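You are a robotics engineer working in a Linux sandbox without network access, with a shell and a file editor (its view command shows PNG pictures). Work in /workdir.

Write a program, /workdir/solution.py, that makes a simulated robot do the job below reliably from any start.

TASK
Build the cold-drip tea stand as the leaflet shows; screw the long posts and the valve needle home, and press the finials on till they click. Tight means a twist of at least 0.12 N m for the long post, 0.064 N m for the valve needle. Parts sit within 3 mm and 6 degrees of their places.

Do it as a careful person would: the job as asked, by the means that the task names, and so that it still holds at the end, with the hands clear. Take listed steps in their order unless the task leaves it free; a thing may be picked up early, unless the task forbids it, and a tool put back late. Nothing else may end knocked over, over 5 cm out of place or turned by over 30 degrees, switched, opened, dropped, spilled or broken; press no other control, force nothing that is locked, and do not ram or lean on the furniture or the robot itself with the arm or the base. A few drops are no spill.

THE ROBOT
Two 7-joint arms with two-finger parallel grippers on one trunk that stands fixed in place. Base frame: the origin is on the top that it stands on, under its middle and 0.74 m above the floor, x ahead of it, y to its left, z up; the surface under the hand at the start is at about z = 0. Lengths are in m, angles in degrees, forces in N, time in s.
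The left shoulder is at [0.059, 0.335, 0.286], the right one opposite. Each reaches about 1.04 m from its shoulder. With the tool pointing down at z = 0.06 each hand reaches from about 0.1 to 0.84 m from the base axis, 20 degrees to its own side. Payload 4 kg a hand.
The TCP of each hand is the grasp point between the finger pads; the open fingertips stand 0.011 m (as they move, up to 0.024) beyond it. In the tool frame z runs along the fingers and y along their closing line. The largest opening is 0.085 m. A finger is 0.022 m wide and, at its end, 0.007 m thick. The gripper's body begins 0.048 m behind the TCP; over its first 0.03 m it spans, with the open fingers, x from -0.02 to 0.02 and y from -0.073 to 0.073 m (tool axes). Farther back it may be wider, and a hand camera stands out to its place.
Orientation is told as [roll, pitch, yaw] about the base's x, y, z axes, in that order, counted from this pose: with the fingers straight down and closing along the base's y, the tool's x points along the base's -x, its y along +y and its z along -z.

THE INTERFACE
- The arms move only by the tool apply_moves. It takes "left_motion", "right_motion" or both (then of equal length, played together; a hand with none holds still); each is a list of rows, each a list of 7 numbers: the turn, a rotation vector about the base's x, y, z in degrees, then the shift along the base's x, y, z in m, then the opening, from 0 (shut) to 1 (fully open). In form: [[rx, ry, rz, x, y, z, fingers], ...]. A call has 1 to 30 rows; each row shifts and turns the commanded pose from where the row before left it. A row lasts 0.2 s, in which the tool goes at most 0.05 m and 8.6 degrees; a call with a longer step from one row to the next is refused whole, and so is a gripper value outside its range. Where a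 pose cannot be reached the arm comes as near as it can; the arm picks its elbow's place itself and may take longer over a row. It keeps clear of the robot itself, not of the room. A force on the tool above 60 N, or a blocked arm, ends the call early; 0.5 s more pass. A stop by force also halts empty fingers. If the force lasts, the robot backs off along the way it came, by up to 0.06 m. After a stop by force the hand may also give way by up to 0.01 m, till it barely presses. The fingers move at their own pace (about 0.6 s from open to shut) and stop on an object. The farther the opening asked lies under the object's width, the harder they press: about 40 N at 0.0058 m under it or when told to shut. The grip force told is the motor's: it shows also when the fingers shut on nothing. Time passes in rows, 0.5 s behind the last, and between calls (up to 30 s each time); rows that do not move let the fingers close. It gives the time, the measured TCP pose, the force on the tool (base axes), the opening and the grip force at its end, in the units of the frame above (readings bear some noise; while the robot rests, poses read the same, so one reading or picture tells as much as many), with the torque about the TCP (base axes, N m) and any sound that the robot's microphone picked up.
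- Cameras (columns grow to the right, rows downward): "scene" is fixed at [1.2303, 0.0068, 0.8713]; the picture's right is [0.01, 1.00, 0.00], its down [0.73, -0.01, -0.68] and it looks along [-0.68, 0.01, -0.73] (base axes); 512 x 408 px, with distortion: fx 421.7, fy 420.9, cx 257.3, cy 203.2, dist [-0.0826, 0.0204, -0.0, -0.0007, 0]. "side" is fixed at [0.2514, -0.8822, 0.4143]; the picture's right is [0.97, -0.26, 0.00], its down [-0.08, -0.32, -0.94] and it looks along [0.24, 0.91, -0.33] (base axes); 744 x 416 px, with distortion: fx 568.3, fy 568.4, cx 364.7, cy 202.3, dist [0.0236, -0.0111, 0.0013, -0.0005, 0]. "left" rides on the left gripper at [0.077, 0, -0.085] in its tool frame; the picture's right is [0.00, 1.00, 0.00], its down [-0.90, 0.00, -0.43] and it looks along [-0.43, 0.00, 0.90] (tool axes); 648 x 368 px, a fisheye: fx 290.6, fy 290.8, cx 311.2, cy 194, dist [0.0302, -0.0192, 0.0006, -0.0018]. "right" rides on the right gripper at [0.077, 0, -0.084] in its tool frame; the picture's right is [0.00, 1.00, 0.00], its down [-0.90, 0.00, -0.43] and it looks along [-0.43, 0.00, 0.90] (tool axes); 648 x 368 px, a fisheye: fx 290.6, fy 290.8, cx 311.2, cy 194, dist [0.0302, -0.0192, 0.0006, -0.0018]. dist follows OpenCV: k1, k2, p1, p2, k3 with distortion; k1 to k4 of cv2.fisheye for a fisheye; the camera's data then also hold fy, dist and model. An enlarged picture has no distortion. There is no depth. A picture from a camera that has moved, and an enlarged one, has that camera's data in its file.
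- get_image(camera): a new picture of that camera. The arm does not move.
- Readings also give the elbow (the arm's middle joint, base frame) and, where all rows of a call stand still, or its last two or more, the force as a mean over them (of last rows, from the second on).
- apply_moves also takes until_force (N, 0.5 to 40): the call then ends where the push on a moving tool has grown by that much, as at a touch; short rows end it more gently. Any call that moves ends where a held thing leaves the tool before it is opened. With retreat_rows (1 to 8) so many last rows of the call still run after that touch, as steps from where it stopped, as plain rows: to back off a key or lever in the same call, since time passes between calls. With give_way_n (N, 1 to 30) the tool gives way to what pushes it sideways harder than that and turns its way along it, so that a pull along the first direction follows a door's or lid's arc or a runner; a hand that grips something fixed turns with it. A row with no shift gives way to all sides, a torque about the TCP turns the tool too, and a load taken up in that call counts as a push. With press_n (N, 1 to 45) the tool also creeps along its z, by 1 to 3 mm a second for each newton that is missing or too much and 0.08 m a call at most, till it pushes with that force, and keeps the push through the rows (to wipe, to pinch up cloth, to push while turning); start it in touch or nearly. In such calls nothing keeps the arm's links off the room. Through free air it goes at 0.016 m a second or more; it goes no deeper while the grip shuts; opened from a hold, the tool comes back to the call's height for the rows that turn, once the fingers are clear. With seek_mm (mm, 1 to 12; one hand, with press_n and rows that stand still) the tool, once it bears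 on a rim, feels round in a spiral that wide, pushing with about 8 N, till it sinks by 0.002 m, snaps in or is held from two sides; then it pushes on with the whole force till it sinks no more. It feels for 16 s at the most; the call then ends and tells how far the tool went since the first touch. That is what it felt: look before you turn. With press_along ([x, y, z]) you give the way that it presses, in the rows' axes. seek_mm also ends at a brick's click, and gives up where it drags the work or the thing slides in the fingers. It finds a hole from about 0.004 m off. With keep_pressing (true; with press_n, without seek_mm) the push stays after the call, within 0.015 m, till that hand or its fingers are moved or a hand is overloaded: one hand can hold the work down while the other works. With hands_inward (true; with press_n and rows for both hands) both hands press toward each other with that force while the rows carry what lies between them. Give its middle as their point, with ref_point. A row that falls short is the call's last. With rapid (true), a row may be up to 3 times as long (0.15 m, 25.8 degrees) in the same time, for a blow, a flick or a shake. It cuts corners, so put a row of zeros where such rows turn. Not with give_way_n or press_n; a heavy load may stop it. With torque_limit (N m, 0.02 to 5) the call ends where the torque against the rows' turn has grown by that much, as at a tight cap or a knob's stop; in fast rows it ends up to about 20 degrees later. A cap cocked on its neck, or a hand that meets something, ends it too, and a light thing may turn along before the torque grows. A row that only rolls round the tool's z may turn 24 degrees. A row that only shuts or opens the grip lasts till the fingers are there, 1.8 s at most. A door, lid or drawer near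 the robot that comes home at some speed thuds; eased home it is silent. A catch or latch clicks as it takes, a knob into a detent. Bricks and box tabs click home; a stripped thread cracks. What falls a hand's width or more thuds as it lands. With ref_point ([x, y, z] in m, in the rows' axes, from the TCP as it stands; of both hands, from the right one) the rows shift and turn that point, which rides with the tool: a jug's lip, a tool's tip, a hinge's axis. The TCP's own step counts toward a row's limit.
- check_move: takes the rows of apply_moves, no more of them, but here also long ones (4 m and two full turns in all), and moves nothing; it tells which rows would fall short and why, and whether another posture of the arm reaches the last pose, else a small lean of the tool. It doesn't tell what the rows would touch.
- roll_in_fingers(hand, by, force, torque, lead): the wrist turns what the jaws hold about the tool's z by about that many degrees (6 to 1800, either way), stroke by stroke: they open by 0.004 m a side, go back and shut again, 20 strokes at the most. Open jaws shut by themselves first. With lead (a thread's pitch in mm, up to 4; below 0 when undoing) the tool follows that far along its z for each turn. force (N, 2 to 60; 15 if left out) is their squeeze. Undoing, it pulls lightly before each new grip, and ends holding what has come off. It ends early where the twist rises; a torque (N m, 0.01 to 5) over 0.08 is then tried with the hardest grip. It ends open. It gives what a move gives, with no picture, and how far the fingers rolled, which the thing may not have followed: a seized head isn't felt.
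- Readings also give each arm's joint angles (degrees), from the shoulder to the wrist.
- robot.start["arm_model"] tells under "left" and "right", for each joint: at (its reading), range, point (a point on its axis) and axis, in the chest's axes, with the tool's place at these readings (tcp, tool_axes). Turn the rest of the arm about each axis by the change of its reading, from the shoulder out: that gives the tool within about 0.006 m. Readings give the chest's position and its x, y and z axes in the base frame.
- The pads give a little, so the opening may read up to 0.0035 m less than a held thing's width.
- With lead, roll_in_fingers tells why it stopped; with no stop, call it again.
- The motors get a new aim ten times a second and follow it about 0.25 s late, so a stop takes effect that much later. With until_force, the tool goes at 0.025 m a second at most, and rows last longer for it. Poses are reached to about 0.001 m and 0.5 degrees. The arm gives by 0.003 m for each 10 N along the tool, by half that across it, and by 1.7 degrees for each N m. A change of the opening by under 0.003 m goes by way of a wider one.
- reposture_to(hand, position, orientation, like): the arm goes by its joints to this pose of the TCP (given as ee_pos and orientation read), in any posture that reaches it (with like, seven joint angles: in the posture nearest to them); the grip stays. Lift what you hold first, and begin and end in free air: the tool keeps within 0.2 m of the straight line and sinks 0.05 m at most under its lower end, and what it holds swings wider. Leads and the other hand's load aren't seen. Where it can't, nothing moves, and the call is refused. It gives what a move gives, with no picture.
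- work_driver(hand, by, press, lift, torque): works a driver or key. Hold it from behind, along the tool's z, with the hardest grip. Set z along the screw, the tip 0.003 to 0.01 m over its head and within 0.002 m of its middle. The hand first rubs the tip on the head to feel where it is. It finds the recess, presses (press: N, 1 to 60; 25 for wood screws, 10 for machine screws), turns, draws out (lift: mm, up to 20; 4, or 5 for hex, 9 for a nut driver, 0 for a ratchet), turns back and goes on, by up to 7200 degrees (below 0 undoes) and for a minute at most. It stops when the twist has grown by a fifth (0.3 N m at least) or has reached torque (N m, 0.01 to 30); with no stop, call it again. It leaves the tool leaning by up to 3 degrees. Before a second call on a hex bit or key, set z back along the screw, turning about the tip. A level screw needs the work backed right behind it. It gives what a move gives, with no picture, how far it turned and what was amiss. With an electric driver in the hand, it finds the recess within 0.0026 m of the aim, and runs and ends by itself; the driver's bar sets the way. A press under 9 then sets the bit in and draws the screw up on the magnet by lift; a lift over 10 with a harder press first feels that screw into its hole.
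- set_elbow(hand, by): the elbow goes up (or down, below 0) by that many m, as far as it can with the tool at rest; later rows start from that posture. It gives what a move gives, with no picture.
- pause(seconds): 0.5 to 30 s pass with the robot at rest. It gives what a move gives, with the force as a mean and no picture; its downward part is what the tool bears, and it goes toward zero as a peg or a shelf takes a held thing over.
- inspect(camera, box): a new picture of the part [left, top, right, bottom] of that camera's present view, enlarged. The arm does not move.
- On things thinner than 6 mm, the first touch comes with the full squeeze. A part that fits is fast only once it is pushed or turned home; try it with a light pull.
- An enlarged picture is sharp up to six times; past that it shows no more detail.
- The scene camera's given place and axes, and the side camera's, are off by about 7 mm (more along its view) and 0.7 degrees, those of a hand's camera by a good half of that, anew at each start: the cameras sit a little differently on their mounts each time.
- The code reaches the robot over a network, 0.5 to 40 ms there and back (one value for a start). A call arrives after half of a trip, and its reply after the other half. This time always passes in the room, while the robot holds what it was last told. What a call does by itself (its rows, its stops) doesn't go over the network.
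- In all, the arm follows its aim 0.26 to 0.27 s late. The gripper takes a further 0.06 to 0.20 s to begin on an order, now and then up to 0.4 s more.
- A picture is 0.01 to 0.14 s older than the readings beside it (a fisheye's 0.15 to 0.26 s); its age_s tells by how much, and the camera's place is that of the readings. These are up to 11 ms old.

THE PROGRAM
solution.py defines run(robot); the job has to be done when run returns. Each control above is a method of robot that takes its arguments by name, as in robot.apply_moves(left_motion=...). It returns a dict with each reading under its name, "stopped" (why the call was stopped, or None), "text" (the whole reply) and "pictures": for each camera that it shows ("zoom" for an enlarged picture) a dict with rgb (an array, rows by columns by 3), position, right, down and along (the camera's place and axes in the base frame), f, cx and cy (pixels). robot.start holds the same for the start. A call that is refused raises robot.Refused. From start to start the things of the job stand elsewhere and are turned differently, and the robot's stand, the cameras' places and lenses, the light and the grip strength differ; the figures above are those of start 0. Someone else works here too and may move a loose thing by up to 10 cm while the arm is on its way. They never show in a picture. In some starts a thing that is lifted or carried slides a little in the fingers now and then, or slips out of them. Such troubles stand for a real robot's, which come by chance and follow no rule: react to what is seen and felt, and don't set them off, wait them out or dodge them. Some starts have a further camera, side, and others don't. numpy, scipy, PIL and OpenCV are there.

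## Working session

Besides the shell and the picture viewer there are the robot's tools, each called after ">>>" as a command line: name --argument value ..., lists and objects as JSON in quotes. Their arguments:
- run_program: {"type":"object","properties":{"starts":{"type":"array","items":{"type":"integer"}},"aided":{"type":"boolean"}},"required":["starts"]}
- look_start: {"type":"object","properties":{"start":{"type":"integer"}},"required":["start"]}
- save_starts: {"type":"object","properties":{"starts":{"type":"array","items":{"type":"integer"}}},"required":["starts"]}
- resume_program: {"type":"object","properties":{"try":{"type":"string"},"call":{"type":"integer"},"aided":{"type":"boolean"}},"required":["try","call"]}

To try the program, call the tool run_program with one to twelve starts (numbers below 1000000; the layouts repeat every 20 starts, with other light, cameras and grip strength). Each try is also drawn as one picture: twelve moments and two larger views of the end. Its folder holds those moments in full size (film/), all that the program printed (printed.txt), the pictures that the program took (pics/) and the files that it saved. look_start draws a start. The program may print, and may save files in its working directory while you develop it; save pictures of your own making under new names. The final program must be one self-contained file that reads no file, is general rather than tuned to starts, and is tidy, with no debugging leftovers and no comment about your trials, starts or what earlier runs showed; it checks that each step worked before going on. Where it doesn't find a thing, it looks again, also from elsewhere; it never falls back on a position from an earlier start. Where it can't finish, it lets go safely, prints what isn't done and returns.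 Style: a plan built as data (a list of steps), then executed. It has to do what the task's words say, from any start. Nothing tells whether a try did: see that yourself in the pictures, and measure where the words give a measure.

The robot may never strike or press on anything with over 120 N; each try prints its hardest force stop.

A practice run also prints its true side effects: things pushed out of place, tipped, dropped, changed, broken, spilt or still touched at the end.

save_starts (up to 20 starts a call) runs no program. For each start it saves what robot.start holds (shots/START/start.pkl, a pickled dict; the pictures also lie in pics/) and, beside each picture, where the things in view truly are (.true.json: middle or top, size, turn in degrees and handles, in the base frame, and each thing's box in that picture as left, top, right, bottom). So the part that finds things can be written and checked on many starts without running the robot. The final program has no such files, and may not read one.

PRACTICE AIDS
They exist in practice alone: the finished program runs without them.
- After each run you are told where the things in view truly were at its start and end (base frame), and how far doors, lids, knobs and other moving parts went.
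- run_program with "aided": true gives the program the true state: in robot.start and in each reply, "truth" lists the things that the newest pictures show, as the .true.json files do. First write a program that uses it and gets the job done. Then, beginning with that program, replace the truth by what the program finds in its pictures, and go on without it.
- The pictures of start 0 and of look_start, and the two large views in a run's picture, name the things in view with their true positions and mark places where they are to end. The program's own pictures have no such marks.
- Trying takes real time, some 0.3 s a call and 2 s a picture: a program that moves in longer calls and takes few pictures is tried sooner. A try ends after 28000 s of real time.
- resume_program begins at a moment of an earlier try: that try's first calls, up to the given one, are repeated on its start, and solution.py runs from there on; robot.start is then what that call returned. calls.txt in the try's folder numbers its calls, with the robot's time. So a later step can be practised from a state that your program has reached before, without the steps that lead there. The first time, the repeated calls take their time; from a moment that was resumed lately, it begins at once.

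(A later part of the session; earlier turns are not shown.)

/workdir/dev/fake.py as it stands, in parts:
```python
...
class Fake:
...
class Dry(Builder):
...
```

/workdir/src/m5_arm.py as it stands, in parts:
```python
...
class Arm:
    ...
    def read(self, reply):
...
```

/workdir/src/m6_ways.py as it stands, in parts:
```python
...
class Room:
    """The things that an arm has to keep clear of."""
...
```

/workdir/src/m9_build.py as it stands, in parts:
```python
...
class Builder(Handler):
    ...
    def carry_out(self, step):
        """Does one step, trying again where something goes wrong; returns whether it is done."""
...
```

```bash
cd /workdir && pkill -f faulthandler; export OMP_NUM_THREADS=1 OPENBLAS_NUM_THREADS=1; Q=1 V=1 timeout 100 python3 dev/fake.py 7 > /tmp/q7.txt 2>&1; grep -B12 -A8 -m1 'finial: the left' /tmp/q7.txt; python3 -c "
import pickle; s=pickle.load(open('/workdir/shots/7/start.pkl','rb')); print(s['arm_model']['left']['range'], s['arm_model']['right']['range'])"
cat > dev/why3.py <<'E'
exec(open('/workdir/dev/fake.py').read().split("if __name__")[0])
i,n=int(sys.argv[1]),int(sys.argv[2])
R=Fake(i); b=Dry(R,i)
for step in PLAN[:n]: assert b.carry_out(step)
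name=PLAN[n].part
def timed(name):
    f=getattr(Dry,name)
    def g(s,*a,**k):
        t=time.time(); r=f(s,*a,**k); print(name,f'{time.time()-t:.1f}s',(len(r) if isinstance(r,list) else bool(r)),a[1] if name=='choose_grasp' else '',flush=True); return r
    setattr(Dry,name,g)
for k in ('choose_grasp','free_spots','way_to_place'): timed(k)
_r=Room.route
def route(s,model,joints,start,goal,*a,**k):
    t=time.time(); r=_r(s,model,joints,start,goal,*a,**k)
    if not r: print('   no route',f'{time.time()-t:.1f}s',np.degrees(joints).round(),start[:3,3],goal[:3,3],goal[:3,2],model.shoulder[1]>0,flush=True)
    return r
Room.route=route
print([(t.name,t.middle,t.tilt) for t in b.loose if t.name==name])
b.carry_out(PLAN[n]); b.carry_out(PLAN[n+1]); print(b.log[-8:])
E
timeout 100 python3 dev/why3.py 11 12 | head -70
```

```text
    left 10   [ 41.  46. -62. 104.  47.  61.  34.] [145. -92. 125.] 0
    left 12   [ 59.  46. -42.  87.  27.  74. -23.] [ 109. -100.  131.] 0
    left 7   [ 61.  39. -33. 104.  28.  46. -53.] [ 109. -109.   92.] 0
    left 13   [ 65.  45. -28. 106.  34.  37. -57.] [ 109. -109.   27.] 0
    left 2   [ 65.  45. -28. 106.  34.  37. -57.] [ 109. -109.   27.] 0
finial left 0 held [ 0.   0.  26.7] clear 3.8 [ 65.  45. -28. 106.  34.  37. -57.]
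    left 8   [ 61.  39. -33. 104.  28.  46. -53.] [ 109. -109.   92.] 0
    left 21   [ 22.  49. -29.  43.  21.  92.   4.] [587.   3. 265.] 0
    left 3   [ 27.  57. -27.  26.  23.  99.   6.] [615. -25. 255.] 0
    left 2   [ 26.  57. -27.  29.  23.  96.   5.] [615. -25. 242.] 0
    left 8   [ 33.  64. -25.   2.  25. 117.  13.] [615. -25. 306.] 19
    left 2   [ 33.  64. -24.   2.  25. 117.  13.] [626. -27. 321.] 39
finial: the left arm did not get through (it fell short)
    left 3   [ 34.  66. -23.   2.  25. 117.  15.] [626. -27. 337.] 75
finial: the left arm did not get through (it fell short)
    left 5   [ 35.  68. -19.   2.  22. 117.  19.] [626. -27. 376.] 133
finial: the left arm did not get through (it fell short)
    left 7   [ 29.  35. -15.  40.  13. 108.   9.] [626. -27. 436.] 142
finial: the left arm did not get through (it fell short)
    left 5   [ 26.  53. -15.  25.   8.  83.  11.] [691. -59. 326.] 0
finial: the left arm did not get through (it fell short)
[[-175.0, 175.0], [-126.0, 126.0], [-175.0, 175.0], [2.0, 145.0], [-175.0, 175.0], [-117.0, 117.0], [-175.0, 175.0]] [[-175.0, 175.0], [-126.0, 126.0], [-175.0, 175.0], [2.0, 145.0], [-175.0, 175.0], [-117.0, 117.0], [-175.0, 175.0]]
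[('finial', array([ 0.125, -0.079,  0.01 ]), 157.99999999971635), ('finial', array([ 0.307, -0.168,  0.02 ]), 0.00011459665254114654)]
choose_grasp 0.0s False (0, 10, -10, 20, -20, 30, -30)
free_spots 0.0s 8 
choose_grasp 0.0s False (0, 10, -10, 20, -20, 30, -30, 40, -40, 50, -50, 60, -60, 70, -70)
free_spots 8.6s 20 
   no route 0.2s [ 32.  69. -93. 106.  69.  87.  38.] [ 0.1648 -0.0755  0.125 ] [ 0.1188 -0.0863  0.0949] [ 0.2512  0.2993 -0.9205] True
   no route 0.1s [ 32.  69. -93. 106.  69.  87.  38.] [ 0.1648 -0.0755  0.125 ] [ 0.1166 -0.089   0.0913] [ 0.4777  0.5693 -0.6691] True
   no route 0.1s [ 32.  69. -93. 106.  69.  87.  38.] [ 0.1648 -0.0755  0.125 ] [ 0.1228 -0.0882  0.0961] [ 0.0966  0.3998 -0.9115] True
   no route 0.2s [ 32.  69. -93. 106.  69.  87.  38.] [ 0.1648 -0.0755  0.125 ] [ 0.1188 -0.0863  0.0949] [ 0.2512  0.2993 -0.9205] True
   no route 0.1s [ 32.  69. -93. 106.  69.  87.  38.] [ 0.1648 -0.0755  0.125 ] [ 0.1166 -0.089   0.0913] [ 0.4777  0.5693 -0.6691] True
   no route 0.1s [ 32.  69. -93. 106.  69.  87.  38.] [ 0.1648 -0.0755  0.125 ] [ 0.1206 -0.092   0.0928] [ 0.2723  0.7029 -0.6571] True
   no route 0.1s [ 32.  69. -93. 106.  69.  87.  38.] [ 0.1648 -0.0755  0.125 ] [ 0.1228 -0.0882  0.0961] [ 0.0966  0.3998 -0.9115] True
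   no route 0.1s [ 32.  69. -93. 106.  69.  87.  38.] [ 0.1648 -0.0755  0.125 ] [ 0.1271 -0.0892  0.0968] [-0.0761  0.4593 -0.885 ] True
   no route 0.1s [ 32.  69. -93. 106.  69.  87.  38.] [ 0.1648 -0.0755  0.125 ] [ 0.1206 -0.092   0.0928] [ 0.2723  0.7029 -0.6571] True
   no route 0.1s [ 32.  69. -93. 106.  69.  87.  38.] [ 0.1648 -0.0755  0.125 ] [ 0.1271 -0.0892  0.0968] [-0.0761  0.4593 -0.885 ] True
   no route 0.1s [ 32.  69. -93. 106.  69.  87.  38.] [ 0.1648 -0.0755  0.125 ] [ 0.132  -0.0886  0.0986] [-0.2553  0.4736 -0.8429] True
   no route 0.1s [ 32.  69. -93. 106.  69.  87.  38.] [ 0.1648 -0.0755  0.125 ] [ 0.1367 -0.0871  0.1002] [-0.4287  0.4418 -0.7881] True
   no route 0.1s [ 32.  69. -93. 106.  69.  87.  38.] [ 0.1648 -0.0755  0.125 ] [ 0.132  -0.0886  0.0986] [-0.2553  0.4736 -0.8429] True
   no route 0.1s [ 32.  69. -93. 106.  69.  87.  38.] [ 0.1648 -0.0755  0.125 ] [ 0.1363 -0.0875  0.0988] [-0.4287  0.4418 -0.7881] True
   no route 0.1s [ 32.  69. -93. 106.  69.  87.  38.] [ 0.1648 -0.0755  0.125 ] [ 0.1261 -0.0918  0.0946] [ 0.0427  0.7819 -0.622 ] True
way_to_place 0.2s True 
choose_grasp 4.4s True (50, -50, 70, -70, 90, -90, 110, -110, 135, -135)
   no route 0.1s [ 32.  69. -93. 106.  69.  87.  38.] [ 0.1648 -0.0755  0.125 ] [0.4715 0.4543 0.392 ] [-0.0001  0.     -1.    ] True
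   no route 0.1s [ 32.  69. -93. 106.  69.  87.  38.] [ 0.1648 -0.0755  0.125 ] [0.4715 0.4543 0.392 ] [-0.0001  0.     -1.    ] True
way_to_place 0.2s True 
choose_grasp 0.0s False (0, 10, -10, 20, -20, 30, -30)
free_spots 0.0s 8 
   no route 1.0s [ 32.  21. -12. 118.   6.  42.  32.] [ 0.3231 -0.0944  0.136 ] [ 0.3216 -0.0405  0.1028] [ 0.3214 -0.5567 -0.766 ] False
   no route 1.0s [ 32.  21. -12. 118.   6.  42.  32.] [ 0.3231 -0.0944  0.136 ] [ 0.3216 -0.0405  0.1028] [ 0.3214 -0.5567 -0.766 ] False
choose_grasp 6.0s False (0, 10, -10, 20, -20, 30, -30, 40, -40, 50, -50, 60, -60, 70, -70)
free_spots 9.0s 20 
way_to_place 0.2s True 
choose_grasp 0.9s True (50, -50, 70, -70, 90, -90, 110, -110, 135, -135)
way_to_place 0.2s True 
choose_grasp 0.0s False (0, 10, -10, 20, -20, 30, -30)
free_spots 0.0s 8 
   no route 1.1s [ 32.  21. -13. 118.   7.  42.  31.] [ 0.3231 -0.0944  0.136 ] [ 0.3216 -0.0405  0.1028] [ 0.3214 -0.5567 -0.766 ] False
   no route 1.1s [ 32.  21. -13. 118.   7.  42.  31.] [ 0.3231 -0.0944  0.136 ] [ 0.3216 -0.0405  0.1028] [ 0.3214 -0.5567 -0.766 ] False
choose_grasp 6.0s False (0, 10, -10, 20, -20, 30, -30, 40, -40, 50, -50, 60, -60, 70, -70)
free_spots 9.5s 20 
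way_to_place 0.2s True 
choose_grasp 1.0s True (50, -50, 70, -70, 90, -90, 110, -110, 135, -135)
way_to_place 0.2s True 
choose_grasp 0.0s False (0, 10, -10, 20, -20, 30, -30)
free_spots 0.0s 8 
   no route 1.1s [ 31.  21. -13. 118.   7.  42.  31.] [ 0.3231 -0.0944  0.136 ] [ 0.3216 -0.0405  0.1028] [ 0.3214 -0.5567 -0.766 ] False
   no route 1.1s [ 31.  21. -13. 118.   7.  42.  31.] [ 0.3231 -0.0944  0.136 ] [ 0.3216 -0.0405  0.1028] [ 0.3214 -0.5567 -0.766 ] False
choose_grasp 6.2s False (0, 10, -10, 20, -20, 30, -30, 40, -40, 50, -50, 60, -60, 70, -70)
free_spots 8.8s 20 
way_to_place 0.2s True 
choose_grasp 0.9s True (50, -50, 70, -70, 90, -90, 110, -110, 135, -135)
way_to_place 0.2s True 
choose_grasp 0.0s False (0, 10, -10, 20, -20, 30, -30)
free_spots 0.0s 8 
   no route 1.1s [ 31.  21. -14. 118.   7.  42.  31.] [ 0.3231 -0.0944  0.136 ] [ 0.3216 -0.0405  0.1028] [ 0.3214 -0.5567 -0.766 ] False
   no route 1.1s [ 31.  21. -14. 118.   7.  42.  31.] [ 0.3231 -0.0944  0.136 ] [ 0.3216 -0.0405  0.1028] [ 0.3214 -0.5567 -0.766 ] False
choose_grasp 6.0s False (0, 10, -10, 20, -20, 30, -30, 40, -40, 50, -50, 60, -60, 70, -70)
free_spots 9.1s 20 
way_to_place 0.2s True 
choose_grasp 0.9s True (50, -50, 70, -70, 90, -90, 110, -110, 135, -135)
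way_to_place 0.2s True 
choose_grasp 0.0s False (0, 10, -10, 20, -20, 30, -30)
free_spots 0.0s 8 
```

```bash
cd /workdir && ls && wc -l src/*.py dev/*.py
```

```text
build.sh
dev
lg.sh
mont.py
pics
runs
shots
solution.py
src
src_old
start0
tt.py
    94 src/m0_head.py
   190 src/m1_shapes.py
    87 src/m2_parts.py
    61 src/m2b_hand.py
   263 src/m3_vision.py
   253 src/m4_find.py
   227 src/m5_arm.py
   167 src/m6_ways.py
   219 src/m7_cell.py
   204 src/m8_handle.py
   338 src/m9_build.py
    71 dev/base.py
    43 dev/base2.py
    23 dev/c2.py
    30 dev/cal1.py
    13 dev/cmd.py
    18 dev/e1.py
    20 dev/e2.py
    98 dev/e3.py
    26 dev/e4.py
    38 dev/e_needle.py
    87 dev/fake.py
   144 dev/harness.py
    59 dev/lib.py
    38 dev/meas.py
    21 dev/mkscene.py
     9 dev/sv.py
    13 dev/t1.py
    12 dev/t2.py
    12 dev/t3.py
    18 dev/t4.py
    18 dev/why.py
    13 dev/why2.py
    19 dev/why3.py
    48 dev/x1.py
  2994 total
```

```bash
cd /workdir && cat src/m0_head.py src/m2_parts.py src/m2b_hand.py
```

```text
"""Builds the cold-drip tea stand with two arms, guided by the hand cameras and by touch."""
import heapq
import itertools
from dataclasses import dataclass, field
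from functools import cache, cached_property

import cv2
import numpy as np
from scipy.optimize import minimize
from scipy.spatial import ConvexHull
from scipy.spatial.transform import Rotation

MM = 0.001
UP = np.array([0.0, 0.0, 1.0])
HANDS = ("left", "right")


class Trouble(Exception):
    """Something went wrong that another attempt may mend."""


# ---------------------------------------------------------------- poses

def pose(rotation=None, position=(0, 0, 0)):
    """A 4 x 4 pose."""
    out = np.eye(4)
    if rotation is not None:
        out[:3, :3] = rotation
    out[:3, 3] = position
    return out


def shift(x=0.0, y=0.0, z=0.0):
    return pose(None, (x, y, z))


def turn(axis, degrees):
    """A turn about an axis, given as 'x', 'y', 'z' or as a vector."""
    axis = np.eye(3)["xyz".index(axis)] if isinstance(axis, str) else unit(axis)
    return pose(cv2.Rodrigues(axis * np.radians(degrees))[0])


def inverse(p):
    return pose(p[:3, :3].T, -p[:3, :3].T @ p[:3, 3])


def apply(p, points):
    return np.asarray(points) @ p[:3, :3].T + p[:3, 3]


def unit(v):
    v = np.asarray(v, float)
    return v / (np.linalg.norm(v, axis=-1, keepdims=True) + 1e-12)


def moved(p, offset):
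    """The pose shifted along the base's axes."""
    return pose(p[:3, :3], p[:3, 3] + offset)


def nudged(p, step):
    """The pose shifted by step[:3] and turned in place by step[3:] (base axes, radians)."""
    return pose(cv2.Rodrigues(np.array(step[3:], float))[0] @ p[:3, :3], p[:3, 3] + step[:3])


def turn_between(a, b):
    """The rotation vector (base axes, degrees) that takes the axes of a to those of b."""
    return Rotation.from_matrix(b[:3, :3] @ a[:3, :3].T).as_rotvec(degrees=True)


def angle(a, b):
    return float(np.degrees(np.arccos(np.clip(unit(a) @ unit(b), -1, 1))))


def distance(a, b):
    return float(np.linalg.norm(a[:3, 3] - b[:3, 3]))


def heading(p):
    """Where the pose's x axis points, in degrees about the vertical."""
    return float(np.degrees(np.arctan2(p[1, 0], p[0, 0])))


def standing(position, yaw=0.0):
    return moved(turn("z", yaw), position)


def glide(start, goal, step=0.04):
    """Poses along the straight way from start to goal, one for each row."""
    spin = turn_between(start, goal)
    count = int(max(distance(start, goal) / step, np.linalg.norm(spin) / 8)) + 1
    return [nudged(start, np.r_[goal[:3, 3] - start[:3, 3], np.radians(spin)] * (k + 1) / count) for k in range(count)]


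WOOD, BRASS, HOLE = ("wood", "glossy wood"), ("brass",), ()
POST_X = 75
OBLONG = ("plinth", "shelf")

SHAPES = {
    "plinth": Shape(Solid([(0, 0), (0.5, 0), (2, 1.5), (2, 14.8), (0.8, 16), (0, 16)], WOOD, core=(98, 53)),
                    Solid(tube(31, 34, 16, 19), BRASS),
                    *(Solid(rod(3, 16, 27, 0.8), BRASS, at=(x, 0)) for x in (POST_X, -POST_X))),
    "shelf": Shape(Solid(rod(1, 0, 10), WOOD, core=(94, 28)), Solid(rod(23, 0, 10), HOLE),
                   *(Solid(rod(4.6, 0, 10), HOLE, at=(x, 0)) for x in (POST_X, -POST_X))),
    "long post": Shape(Solid(rod(11, 0, 100), (*WOOD, "shaded wood", "dark wood")),
                       Solid(rod(4, 100, 120, 1), BRASS)),
    "short post": Shape(Solid(rod(11, 0, 70), ("dark wood", "shaded wood")), Solid(rod(4, 70, 87, 1), BRASS)),
    "coaster": Shape(Solid(rod(29, 0, 12), ("wood",))),
    "beaker": Shape(Solid([(0, 0), (27, 0), (27, 64), (24, 64), (24, 5), (0, 5)], ("white",))),
    "dripper": Shape(Solid([(0, 0), (21.7, 0), (21.7, 24), (27, 24), (27, 50), (23, 50), (18, 4), (0, 4)],
                           ("green",))),
    "strainer": Shape(Solid([(0, 0), (15.5, 0), (17.5, 2), (17.5, 36.5), (26, 36.5), (26, 44.7), (15.5, 44.7),
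                             (15.5, 35.5), (0, 35.5)], ("white", "steel", "black", "leaves")),
                      Solid(rod(15.5, 31, 35.5), ("leaves",))),
    "spreader": Shape(Solid([(0, 0), (13.7, 0), (13.7, 6), (22, 6), (22, 9), (7, 9), (7, 23), (0, 23)], ("red",))),
    "finial": Shape(Solid([(0, 8), (4.5, 8), (4.5, 0), (11, 0), (11, 13), (9, 17), (5, 20), (0, 20)], BRASS)),
    "tank": Shape(Solid([(0, 0), (21, 0), (21, 9), (28, 9), (28, 75), (25, 75), (25, 12), (0, 12)], ("glass",)),
                  Solid(rod(11.7, 12, 26), BRASS)),
    "lid": Shape(Solid([(11, 0), (24, 0), (24, 6), (28, 6), (28, 15.5), (27, 16.5), (11, 16.5)],
                       ("black", "steel"))),
    "needle": Shape(Solid(rod(9, 70, 90, 2), ("orange",)), Solid(rod(3, 0, 70), BRASS)),
    "leaflet": Shape(Solid(rod(1, -8, 1), ("paper",), core=(212, 153))),
    "table": Shape(Solid(rod(2, -200, 0), ("table",), core=(1200, 1200))),
    "pillar": Shape(Solid(rod(60, 0, 340), ("white",))),
    "mast": Shape(Solid(rod(60, 0, 700), ("steel",))),
    "joint": Shape(Solid([(0, -50), (35, -35), (50, 0), (35, 35), (0, 50)], ("white",))),
    "peg": Shape(Solid(rod(4, 0, 12), ("steel",))),
    "holder": Shape(Solid(rod(10, 0, 42), WOOD)),
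}

# For each part, in mm: its width where it is gripped, the heights between which it has that width,
# and the height that the fingers must stay above as it is seated.
GRIPS = {
    "plinth": (68, 16, 19, 16.3),
    "shelf": (58, 0, 10, -3),
    "long post": (22, 0, 100, 30),
    "short post": (22, 0, 70, 20),
    "coaster": (58, 0, 12, 4),
    "beaker": (54, 0, 64, 10),
    "dripper": (54, 24, 50, 27),
    "strainer": (52, 36.5, 44.7, 37.5),
    "spreader": (14, 9, 23, 10.5),
    "finial": (22, 0, 13, 1.5),
    "tank": (56, 9, 75, 20),
    "lid": (56, 6, 16, 7.5),
    "needle": (18, 70, 88, 69),
}


@dataclass(eq=False)
class Thing:
    """A shape at a pose, from which the hand keeps a margin away."""
    name: str
    pose: np.ndarray = None
    shape: Shape = None
    margin: float = 2.5 * MM
    score: float = 1.0  # how surely it was seen there; 0 when it is lost
    known: bool = False  # whether it is clear how it lies

    def __post_init__(self):
        self.shape = self.shape or SHAPES[self.name]

    @property
    def middle(self):
        return apply(self.pose, self.shape.middle)

    @property
    def tilt(self):
        return angle(self.pose[:3, 2], UP)

    @property
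    def width(self):
        return GRIPS[self.name][0] * MM

    @property
    def waist(self):
        """The middle of the stretch where it is gripped, in its own frame."""
        return UP * np.mean(GRIPS[self.name][1:3]) * MM

    def lose(self):
        self.score, self.known = 0.0, False
# ---------------------------------------------------------------- the hand

DOWN = pose(np.diag([-1.0, 1.0, -1.0]))
WIDEST = 0.085
PAD_HALF_WIDTH = 0.011
PALM = 0.043


def fingertip(width):
    """How far the fingertips stand beyond the TCP at this opening."""
    return np.sqrt(0.05715 ** 2 - (width / 2 - 0.005) ** 2) - 0.0321


def finger_ends(width):
    """The corners of the fingers' ends in the tool's frame."""
    return np.array([(x, side * (width / 2 + y), fingertip(width)) for x in (-PAD_HALF_WIDTH, PAD_HALF_WIDTH)
                     for y in (0, 7 * MM) for side in (-1, 1)])


def hand_blocks(width):
    """Convex blocks (corner lists, tool frame) that make up the hand: two fingers first, then the rest."""
    y, tip, shut = width / 2 / MM, fingertip(width) / MM, 1 - width / WIDEST

    def prism(low, high, outline, side=1):
        return np.array([(x, side * b, c) for x in (low, high) for b, c in outline]) * MM

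    def box(low, high, half, top, bottom):
        return prism(low, high, [(-half, top), (half, top), (half, bottom), (-half, bottom)])

    finger = [(y, tip), (y + 7, tip), (y + 14, tip - 30), (y, tip - 38)]
    knuckle = [(y, tip - 38), (y + 14, tip - 30), (y + 32, tip - 47), (y + 32, tip - 56), (y + 2, tip - 50)]
    link = [(y + 2, tip - 46), (y + 32, tip - 52), (70 - 7 * shut, -90 + 24 * shut), (30, -92), (8, -76)]
    wrist = [(39 * np.cos(a), 39 * np.sin(a), z) for a in np.arange(12) * np.pi / 6 for z in (-85, -200)]
    return [*(prism(-half, half, outline, side) for half, outline in ((11, finger), (14, knuckle), (19.5, link))
              for side in (-1, 1)),
            box(-22, 22, 20, -50, -90), box(-37, 37, 38, -70, -100), np.array(wrist) * MM,
            box(35, 90, 22, -83, -125), box(35, 82, 46, -122, -158), box(-59, -30, 16, -68, -112)]


@cache
def hand_cloud(millimetres):
    """Balls (x, y, z, radius) over the hand's surface at this opening."""
    balls = []
    for k, block in enumerate(hand_blocks(millimetres * MM)):
        spacing, radius = (4 * MM, 0.0) if k < 2 else (9 * MM, 2 * MM) if k < 7 else (16 * MM, 5 * MM)
        shares = np.array([(i, j, 16 - i - j) for i in range(17) for j in range(17 - i)]) / 16
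        faces = (shares @ block[ConvexHull(block).simplices]).reshape(-1, 3)
        points = thinned(np.concatenate([block, faces]), spacing)
        balls.append(np.c_[points, np.full(len(points), radius)])
    return np.concatenate(balls)


def tool_cloud(width, shape=None, held=None):
    """Balls over the hand and over a part that it holds at the pose held (in the tool's frame)."""
    hand = hand_cloud(round(width / MM))
    if shape is None:
        return hand
    points = apply(held, shape.hull)
    return np.concatenate([hand, np.c_[points, np.zeros(len(points))]])
```

```bash
cd /workdir && cat src/m1_shapes.py src/m3_vision.py
```

```text
# ---------------------------------------------------------------- shapes

class Solid:
    """A profile of (radius, height) in mm, swept round an axis or, with core, round a rectangle.

    look names the colours that it shows; a solid with no look is a hole in the solids before it.
    """

    CELL = 0.25 * MM
    BORDER = 4 * MM

    def __init__(self, profile, look, at=(0, 0), core=(0, 0)):
        self.profile = np.array(profile, float) * MM
        self.at = np.array([*at, 0.0]) * MM
        self.core = np.array(core, float) * MM
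        self.look, self.hole, self.glass = look, not look, "glass" in look
        self.origin = np.array([0.0, self.profile[:, 1].min() - self.BORDER])
        extent = self.profile.max(0) + self.BORDER - self.origin
        mask = np.zeros(np.ceil(extent[::-1] / self.CELL).astype(int), np.uint8)
        cv2.fillPoly(mask, [np.round((self.profile - self.origin) / self.CELL).astype(np.int32)], 1)
        self.field = self.CELL * (cv2.distanceTransform(1 - mask, cv2.DIST_L2, 5)
                                  - cv2.distanceTransform(mask, cv2.DIST_L2, 5))

    def gap(self, points):
        """The signed distance of points from the surface."""
        p = points - self.at
        r = np.hypot(np.maximum(np.abs(p[..., 0]) - self.core[0], 0),
                     np.maximum(np.abs(p[..., 1]) - self.core[1], 0)) / self.CELL
        z = (p[..., 2] - self.origin[1]) / self.CELL
        col = np.minimum(r, self.field.shape[1] - 1)
        row = np.clip(z, 0, self.field.shape[0] - 1)
        near = self.field[(row + 0.5).astype(int), (col + 0.5).astype(int)]
        return near + self.CELL * np.hypot(r - col, z - row)

    def outline(self, radius):
        """Points on the swept-round line, with their outward directions."""
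        if not self.core.any():
            count = int(np.clip(radius / MM * 2.5, 12, 64))
            a = np.arange(count) * 2 * np.pi / count
            return np.zeros((count, 3)), np.stack([np.cos(a), np.sin(a), 0 * a], 1)
        centres, outs = [], []
        for axis, side in itertools.product((0, 1), (-1, 1)):
            span = self.core[1 - axis] - 2 * MM
            for along in np.linspace(-span, span, int(span / MM / 2.5) + 2):
                centres.append(np.insert([along, 0.0], axis, side * self.core[axis]))
                outs.append(np.eye(3)[axis] * side)
        return np.array(centres), np.array(outs)

    def edges(self):
        """Rows of point, direction and the normals of the two faces that meet there."""
        ends = np.roll(self.profile, -1, 0)
        normals = unit(ends - self.profile)[:, ::-1] * [1, -1]
        rows = []

        def lift(out, v):
            return out * v[0] + UP * v[1]

        for k, (corner, end) in enumerate(zip(self.profile, ends)):
            before, after = normals[k - 1], normals[k]
            if self.hole:
                if not corner[0]:
                    continue
                before, after = (np.array([0, 1.0 if corner[1] > MM else -1.0]), np.array([-1.0, 0]))
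            if corner[0] > 0:
                centre, out = self.outline(corner[0])
                rows.append([centre + lift(out, corner), np.cross(UP, out),
                             lift(out, before), lift(out, after)])
            if self.hole or self.core.any() or min(corner[0], end[0]) == 0 or after[0] < 0.2:
                continue
            a = np.arange(48) * np.pi / 24
            out, left, right = (np.stack([np.cos(a + d), np.sin(a + d), 0 * a], 1)
                                for d in (0, -np.pi / 48, np.pi / 48))
            count = int(np.ceil(np.linalg.norm(end - corner) / (2.5 * MM)))
            for s in (np.arange(count) + 0.5) / count:
                rows.append([lift(out, corner + s * (end - corner)), lift(out, unit(end - corner)),
                             lift(left, after), lift(right, after)])
        rows = np.concatenate([np.stack(row, 1) for row in rows])
        rows[:, 0] += self.at
        return rows


class Shape:
    """A part made of solids; its origin is the middle of its foot and its z points up."""

    def __init__(self, *solids):
        self.solids = solids
        self.take_edges([solid.edges() for solid in solids])

    def take_edges(self, rows):
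        self.edges = np.concatenate(rows)
        self.point, self.tangent, self.normal_a, self.normal_b = self.edges.swapaxes(0, 1)
        self.crease = np.sum(self.normal_a * self.normal_b, 1) < 0.5
        self.height = self.point[:, 2].max()
        self.radius = np.hypot(*self.point[:, :2].T).max()
        self.middle = UP * self.height / 2
        self.reach = np.linalg.norm(self.point - self.middle, axis=1).max()

    @cached_property
    def hull(self):
        """A few points over the part's outside."""
        return thinned(self.point, 6 * MM)

    @cached_property
    def swatches(self):
        """Points spread inside the part, by the look that they have."""
        draw = np.random.default_rng(0)
        found = {}
        for solid in self.solids:
            if not solid.hole:
                half = solid.core + solid.profile[:, 0].max()
                low, high = np.r_[-half, solid.profile[:, 1].min()], np.r_[half, solid.profile[:, 1].max()]
                points = solid.at + draw.uniform(low, high, (4000, 3))
                inside = points[np.maximum(solid.gap(points), self.gap(points)) < -1.2 * MM]
                count = 6 if found else 36
                found.setdefault(solid.look, []).extend(spread_out(inside, count))
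        return {look: np.array(points) for look, points in found.items()}

    def gap(self, points, opaque=False):
        """The signed distance of points (in the part's frame) from the part."""
        out = np.full(points.shape[:-1], np.inf)
        for solid in self.solids:
            if solid.hole:
                out = np.maximum(out, -solid.gap(points))
            elif not (opaque and solid.glass):
                out = np.minimum(out, solid.gap(points))
        return out

    def blocks(self, points, eye):
        """Which of the points (in the part's frame) the part hides from the eye."""
        ray = unit(eye - points)
        to_middle = self.middle - points
        along = np.sum(ray * to_middle, 1)
        half = np.sqrt(np.maximum(self.reach ** 2 - np.sum(to_middle ** 2, 1) + along ** 2, 0))
        depth = np.maximum(along - half, 0.8 * MM)
        hidden = np.zeros(len(points), bool)
        live = np.flatnonzero(depth < along + half)
        for _ in range(40):
            if not len(live):
                break
            gap = self.gap(points[live] + ray[live] * depth[live, None], opaque=True)
            hidden[live] = gap < -0.6 * MM
            depth[live] += np.maximum(gap, MM)
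            live = live[~hidden[live] & (depth[live] < (along + half)[live])]
        return hidden

    def visible_edges(self, eye):
        """The indices of the edge points that show from the eye (in the part's frame)."""
        ray = eye - self.point
        front_a = np.sum(ray * self.normal_a, 1) > 0
        front_b = np.sum(ray * self.normal_b, 1) > 0
        index = np.flatnonzero((front_a != front_b) | (front_a & self.crease))
        return index[~self.blocks(self.point[index], eye)]


class Assembly(Shape):
    """Shapes that are joined at fixed poses."""

    def __init__(self, members):
        self.members = [(shape, inverse(place)) for shape, place in members]
        self.take_edges([shape.edges @ place[:3, :3].T + np.outer([1, 0, 0, 0], place[:3, 3])
                         for shape, place in members])

    def gap(self, points, opaque=False):
        return np.min([shape.gap(apply(back, points), opaque) for shape, back in self.members], 0)


def thinned(points, spacing):
    """One of the points for each cube of that size."""
    return points[np.unique(np.round(points / spacing), axis=0, return_index=True)[1]]


def spread_out(points, count):
    """So many of the points, chosen far from one another."""
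    chosen, gaps = [], np.linalg.norm(points - points[0], axis=1)
    for _ in range(count):
        chosen.append(points[gaps.argmax()])
        gaps = np.minimum(gaps, np.linalg.norm(points - chosen[-1], axis=1))
    return np.array(chosen)


def rod(radius, low, high, bevel=0.0):
    """The profile of a cylinder whose upper rim may be bevelled."""
    rim = [(radius, high - bevel), (radius - bevel, high)] if bevel else [(radius, high)]
    return [(0, low), (radius, low), *rim, (0, high)]


def tube(inner, outer, low, high):
    return [(inner, low), (outer, low), (outer, high), (inner, high)]


# ---------------------------------------------------------------- pictures

# Mean and spread of log(red / green), log(blue / green) and log brightness, all relative to the mat.
COLOURS = {
    "mat": ((0.0, 0.0, -0.1), (0.02, 0.035, 0.3)),
    "table": ((0.19, -0.32, 0.2), (0.02, 0.03, 0.25)),
    "floor": ((0.24, -0.55, -0.4), (0.03, 0.06, 0.25)),
    "white": ((0.13, -0.18, 0.15), (0.025, 0.04, 0.3)),
    "paper": ((0.17, -0.225, 0.33), (0.015, 0.02, 0.2)),
    "black": ((0.13, -0.15, -1.0), (0.03, 0.04, 0.45)),
    "steel": ((0.08, -0.14, -0.55), (0.06, 0.1, 0.25)),
    "glass": ((0.05, -0.14, -0.05), (0.03, 0.05, 0.2)),
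    "wood": ((0.36, -0.52, 0.15), (0.04, 0.07, 0.25)),
    "glossy wood": ((0.26, -0.31, 0.42), (0.04, 0.08, 0.15)),
    "shaded wood": ((0.35, -0.37, -0.4), (0.07, 0.13, 0.2)),
    "dark wood": ((0.3, -0.22, -0.9), (0.08, 0.1, 0.3)),
    "brass": ((0.36, -1.05, -0.45), (0.07, 0.22, 0.45)),
    "green": ((-0.33, -0.53, -0.7), (0.12, 0.1, 0.45)),
    "leaves": ((-0.06, -0.5, -0.5), (0.07, 0.1, 0.3)),
    "red": ((1.05, -0.24, -0.3), (0.28, 0.07, 0.4)),
    "orange": ((0.75, -0.95, 0.0), (0.15, 0.22, 0.3)),
}


def log_colour(rgb):
    log = np.log(rgb + 8.0)
    return np.stack([log[..., 0] - log[..., 1], log[..., 2] - log[..., 1], log.mean(-1)], -1)


def mat_colour(views):
    """The colour of the mat, which is the large blue area in the views."""
    seen = np.concatenate([log_colour(v.image[::4, ::4])[v.clear[::2, ::2] > 0] for v in views])
    seen = seen[seen[:, 2] > np.median(seen[:, 2]) - 0.5]
    blueness = seen[:, 1] - seen[:, 0]
    return np.median(seen[blueness > np.percentile(blueness, 96) - 0.08], 0)


@dataclass
class Camera:
    """What is learnt about a hand's camera: how it sits on its mount, and how it sees the mat."""
    mount: np.ndarray = field(default_factory=lambda: np.eye(4))
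    mat_colour: np.ndarray = None
    sightings: list = field(default_factory=list)  # views of the plinth, with its pose in them


def camera_pose(picture):
    axes = np.stack([picture[k] for k in ("right", "down", "along")], 1)
    return pose(Rotation.from_matrix(axes).as_matrix(), picture["position"])


class View:
    """An enlarged picture from a hand's camera, taken with the tool at this pose and opening.

    Maps of what its pixels show have half its size.
    """

    def __init__(self, picture, camera, tool, width):
        self.camera, self.tool, self.width = camera, tool, width
        self.focal, self.centre = picture["f"], np.array([picture["cx"], picture["cy"]])
        self.given = camera_pose(picture)
        self.image = cv2.GaussianBlur(np.ascontiguousarray(picture["rgb"], np.uint8), (0, 0), 0.8)
        self.mask_hand()

    @property
    def pose(self):
        return self.given @ self.camera.mount

    @property
    def eye(self):
        return self.pose[:3, 3]

    def mask_hand(self):
        """Marks the pixels that show the room, rather than the picture's border or the hand."""
        self.clear = np.zeros(self.image[::2, ::2].shape[:2], np.uint8)
        self.clear[2:-2, 2:-2] = 1
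        for block in hand_blocks(self.width)[:7]:
            self.paint(self.clear, apply(self.tool, block), 0, int(self.focal / 100) + 1)

    def paint(self, mask, points, value, border):
        """Fills the outline of the points in a map."""
        hull = cv2.convexHull(np.round(np.clip(self.project(points) / 2, -3000, 3000)).astype(np.int32))
        cv2.fillConvexPoly(mask, hull, value)
        cv2.polylines(mask, [hull], True, value, border)

    def project(self, points, camera=None):
        """Where points of the base frame lie in the picture."""
        p = apply(inverse(self.pose if camera is None else camera), points)
        return p[..., :2] / np.maximum(p[..., 2:], 0.01) * self.focal + self.centre

    def read(self, values, uv):
        """A map's values at the picture's pixels uv."""
        at = np.clip(uv / 2 + 0.5, 0, np.array(values.shape[::-1]) - 1).astype(int)
        return values[at[..., 1], at[..., 0]]

    def lay_flat(self, values, grid, z):
        """A map's values at the points of a grid at the height z."""
        corner, step = grid[0, 0], grid[1, 1] - grid[0, 0]
        plane = np.array([[0, step[0], corner[0]], [step[1], 0, corner[1]], [0, 0, z], [0, 0, 1]])
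        lens = np.array([[self.focal, 0, self.centre[0]], [0, self.focal, self.centre[1]], [0, 0, 2]])
        return cv2.warpPerspective(values, lens @ inverse(self.pose)[:3] @ plane, grid.shape[1::-1],
                                   flags=cv2.INTER_NEAREST | cv2.WARP_INVERSE_MAP)

    @cached_property
    def colours(self):
        """For each of the COLOURS, a map of how likely each pixel shows it (0 to 255)."""
        seen = log_colour(cv2.pyrDown(np.float32(self.image))) - np.float32(self.camera.mat_colour)
        odds = {name: np.exp(-0.5 * np.sum(((seen - np.float32(mean)) / np.float32(spread)) ** 2, -1))
                / np.sqrt(np.prod(spread), dtype=np.float32) for name, (mean, spread) in COLOURS.items()}
        total = sum(odds.values()) + 0.2
        return {name: cv2.GaussianBlur(np.uint8(255 * value / total), (3, 3), 0.5) for name, value in odds.items()}

    def likeness(self, colours):
        return sum(np.float32(self.colours[name]) for name in colours) * self.clear / 255

    def shows(self, uv):
        return self.read(self.clear, uv) > 0

    def sample(self, uv):
        uv = np.float32(uv)
        return np.float32(cv2.remap(self.image, uv[..., 0], uv[..., 1], cv2.INTER_LINEAR, None, cv2.BORDER_REPLICATE))


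@dataclass
class Matches:
    """Edge points of a shape (in its own frame) and the picture's edges found for them."""
    view: View
    index: np.ndarray
    point: np.ndarray
    target: np.ndarray
    across: np.ndarray
    strength: np.ndarray
    metres: np.ndarray

    def errors(self, place, camera=None):
        uv = self.view.project(apply(place, self.point), camera)
        return np.sum((uv - self.target) * self.across, 1) * self.metres


def edge_points(view, shape, place, screens=()):
    """The shape's edge points that the view shows: index, pixel, direction across, metres a pixel."""
    index = shape.visible_edges(apply(inverse(place), view.eye))
    points = apply(place, shape.point[index])
    uv = view.project(points)
    along = view.project(points + shape.tangent[index] @ place[:3, :3].T * 1e-4) - uv
    metres = (points - view.eye) @ view.pose[:3, 2] / view.focal
    keep = view.shows(uv) & (metres > 0) & (np.linalg.norm(along, axis=1) * metres > 0.25e-4)
    for other, other_place in screens:
        back = inverse(other_place)
        keep[keep] = ~other.blocks(apply(back, points[keep]), apply(back, view.eye))
    return index[keep], uv[keep], unit(along[keep])[:, ::-1] * [1, -1], metres[keep]


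def match_edges(view, shape, place, spread, screens=()):
    """Looks across each edge of the shape, about spread metres far, for an edge in the picture."""
    index, uv, across, metres = edge_points(view, shape, place, screens)
    if not len(index):
        return Matches(view, index, shape.point[index], uv, across, metres, metres)
    sigma = max(spread / np.median(metres), 1.0)
    step = max(0.5, sigma / 12)
    offsets = np.arange(-int(2.5 * sigma / step) - 3, int(2.5 * sigma / step) + 4) * step
    line = uv[:, None] + across[:, None] * offsets[:, None]
    aside = (across[:, ::-1] * [1, -1])[:, None] * 1.5
    colours = sum(view.sample(line + k * aside) for k in (-1, 0, 1)) / 3
    slope = np.linalg.norm(colours[:, 2:] - colours[:, :-2], axis=2) / (2 * step)
    slope /= 40 + colours[:, 1:-1].mean(2)
    peak = (slope[:, 1:-1] > slope[:, :-2]) & (slope[:, 1:-1] >= slope[:, 2:])
    merit = peak * np.minimum(slope[:, 1:-1], 0.15) * np.exp(-0.5 * (offsets[2:-2] / sigma) ** 2)
    best, row = merit.argmax(1) + 1, np.arange(len(index))
    a, b, c = slope[row, best - 1], slope[row, best], slope[row, best + 1]
    offset = offsets[best + 1] + step * np.clip(0.5 * (a - c) / (a - 2 * b + c - 1e-9), -0.5, 0.5)
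    strength = np.clip((b - 0.01) / 0.04, 0, 1) * (merit.max(1) > 0)
    return Matches(view, index, shape.point[index], uv + across * offset[:, None], across, strength, metres)


def best_shift(shape, views, place, axes, reach, screens=(), steps=8):
    """The pose shifted along two axes, by up to reach, to where the pictures have most of the shape's edges."""
    span = np.linspace(-reach, reach, 2 * steps + 1)
    shifts = (span[:, None, None] * axes[0] + span[:, None] * axes[1]).reshape(-1, 3)
    merit = np.zeros(len(shifts))
    for view in views:
        index, _, across, metres = (a[::2] for a in edge_points(view, shape, place, screens))
        if len(index):
            uv = view.project(apply(place, shape.point[index])[:, None] + shifts)
            half = max(0.6 * reach / steps / np.median(metres), 1.0) * across[:, None]
            a, b = view.sample(uv + half), view.sample(uv - half)
            contrast = np.linalg.norm(a - b, axis=2) / (40 + (a + b).mean(2) / 2)
            merit += np.mean(np.minimum(contrast, 0.3) * view.shows(uv), 0)
    return moved(place, shifts[np.argmax(merit * (1 - 0.05 * np.linalg.norm(shifts, axis=1) / reach))])


def robust_step(errors, strength, count, spread, prior=None):
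    """One Gauss-Newton step; errors(step) and prior(step) give residuals, the latter in sigmas."""
    probes = np.eye(count) * 1e-5
    now = errors(np.zeros(count))
    slopes = np.stack([errors(p) - now for p in probes], 1) / 1e-5
    weight = strength / (1 + (now / (0.6 * spread)) ** 2) ** 2 / (2 * spread) ** 2
    normal, pull = slopes.T @ (slopes * weight[:, None]), slopes.T @ (weight * now)
    if prior:
        off = prior(np.zeros(count))
        bend = np.stack([prior(p) - off for p in probes], 1) / 1e-5
        normal, pull = normal + bend.T @ bend, pull + bend.T @ off
    return -np.linalg.solve(normal + np.eye(count) * 1e2, pull)


def fit_pose(shape, views, start, sigma, frame=None, spreads=(3, 2, 1.5, 1, 0.6, 0.4), screens=(), slack=0.6 * MM):
    """Lays the shape on the pictures' edges; returns its pose and the share of its edges that were found.

    sigma tells how far it may shift (mm) and turn (degrees) from start, along the axes of frame.
    """
    frame = pose(None, apply(start, shape.middle)) if frame is None else frame
    scale = np.maximum(sigma, 1e-3) * np.repeat([MM, np.pi / 180], 3)
    local, state = inverse(frame) @ start, np.zeros(6)

    def placed(step):
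        return frame @ nudged(np.eye(4), state + step) @ local

    for spread in spreads:
        matches = [match_edges(view, shape, placed(0), spread * MM, screens) for view in views]
        strength = np.concatenate([m.strength for m in matches])
        if len(strength) < 8:
            return start, 0.0

        def errors(step):
            return np.concatenate([m.errors(placed(step)) for m in matches])

        for _ in range(2):
            state = state + robust_step(errors, strength, 6, spread * MM, lambda step: (state + step) / scale)
    limit = np.concatenate([np.maximum(slack, 0.9 * m.metres) for m in matches])
    return placed(0), float(np.mean(np.minimum(2 * strength, 1) * (np.abs(errors(0)) < limit)))


def calibrate(camera, views, plinth):
    """Finds the camera's seat on its mount from these and earlier views of the plinth.

    Returns the plinth's pose, or None if the views do not show it there.
    """
    sightings, before = [*camera.sightings, (views, plinth)], camera.mount
    scale = np.repeat([5 * MM, np.radians(0.5)], 3)
    state = np.r_[before[:3, 3], np.radians(turn_between(np.eye(4), before)), np.zeros(3 * len(sightings))]

    def placed(step):
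        """The mount, and the plinth's pose in each sighting."""
        mount, shifts = (state + step)[:6], (state + step)[6:].reshape(-1, 3)
        return nudged(np.eye(4), mount), [nudged(place, [x, y, 0, 0, 0, yaw])
                                          for (_, place), (x, y, yaw) in zip(sightings, shifts)]

    def errors(step):
        mount, places = placed(step)
        return np.concatenate([m.errors(places[k], m.view.given @ mount) for k, m in matches])

    for spread in (6, 5, 4, 3, 2, 1.5, 1, 0.7, 0.5, 0.4, 0.3)[3 * bool(camera.sightings):]:
        camera.mount, places = placed(0)
        matches = [(k, match_edges(view, SHAPES["plinth"], places[k], spread * MM))
                   for k, (seen, _) in enumerate(sightings) for view in seen]
        strength = np.concatenate([m.strength for _, m in matches])
        for _ in range(2):
            state += robust_step(errors, strength, len(state), spread * MM, lambda step: (state + step)[:6] / scale)
    camera.mount, places = placed(0)
    if fit_pose(SHAPES["plinth"], views, places[-1], np.zeros(6), spreads=(0.4,))[1] < 0.45:
        camera.mount = before
        return None
    camera.sightings.append((views, places[-1]))
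    return places[-1]
```

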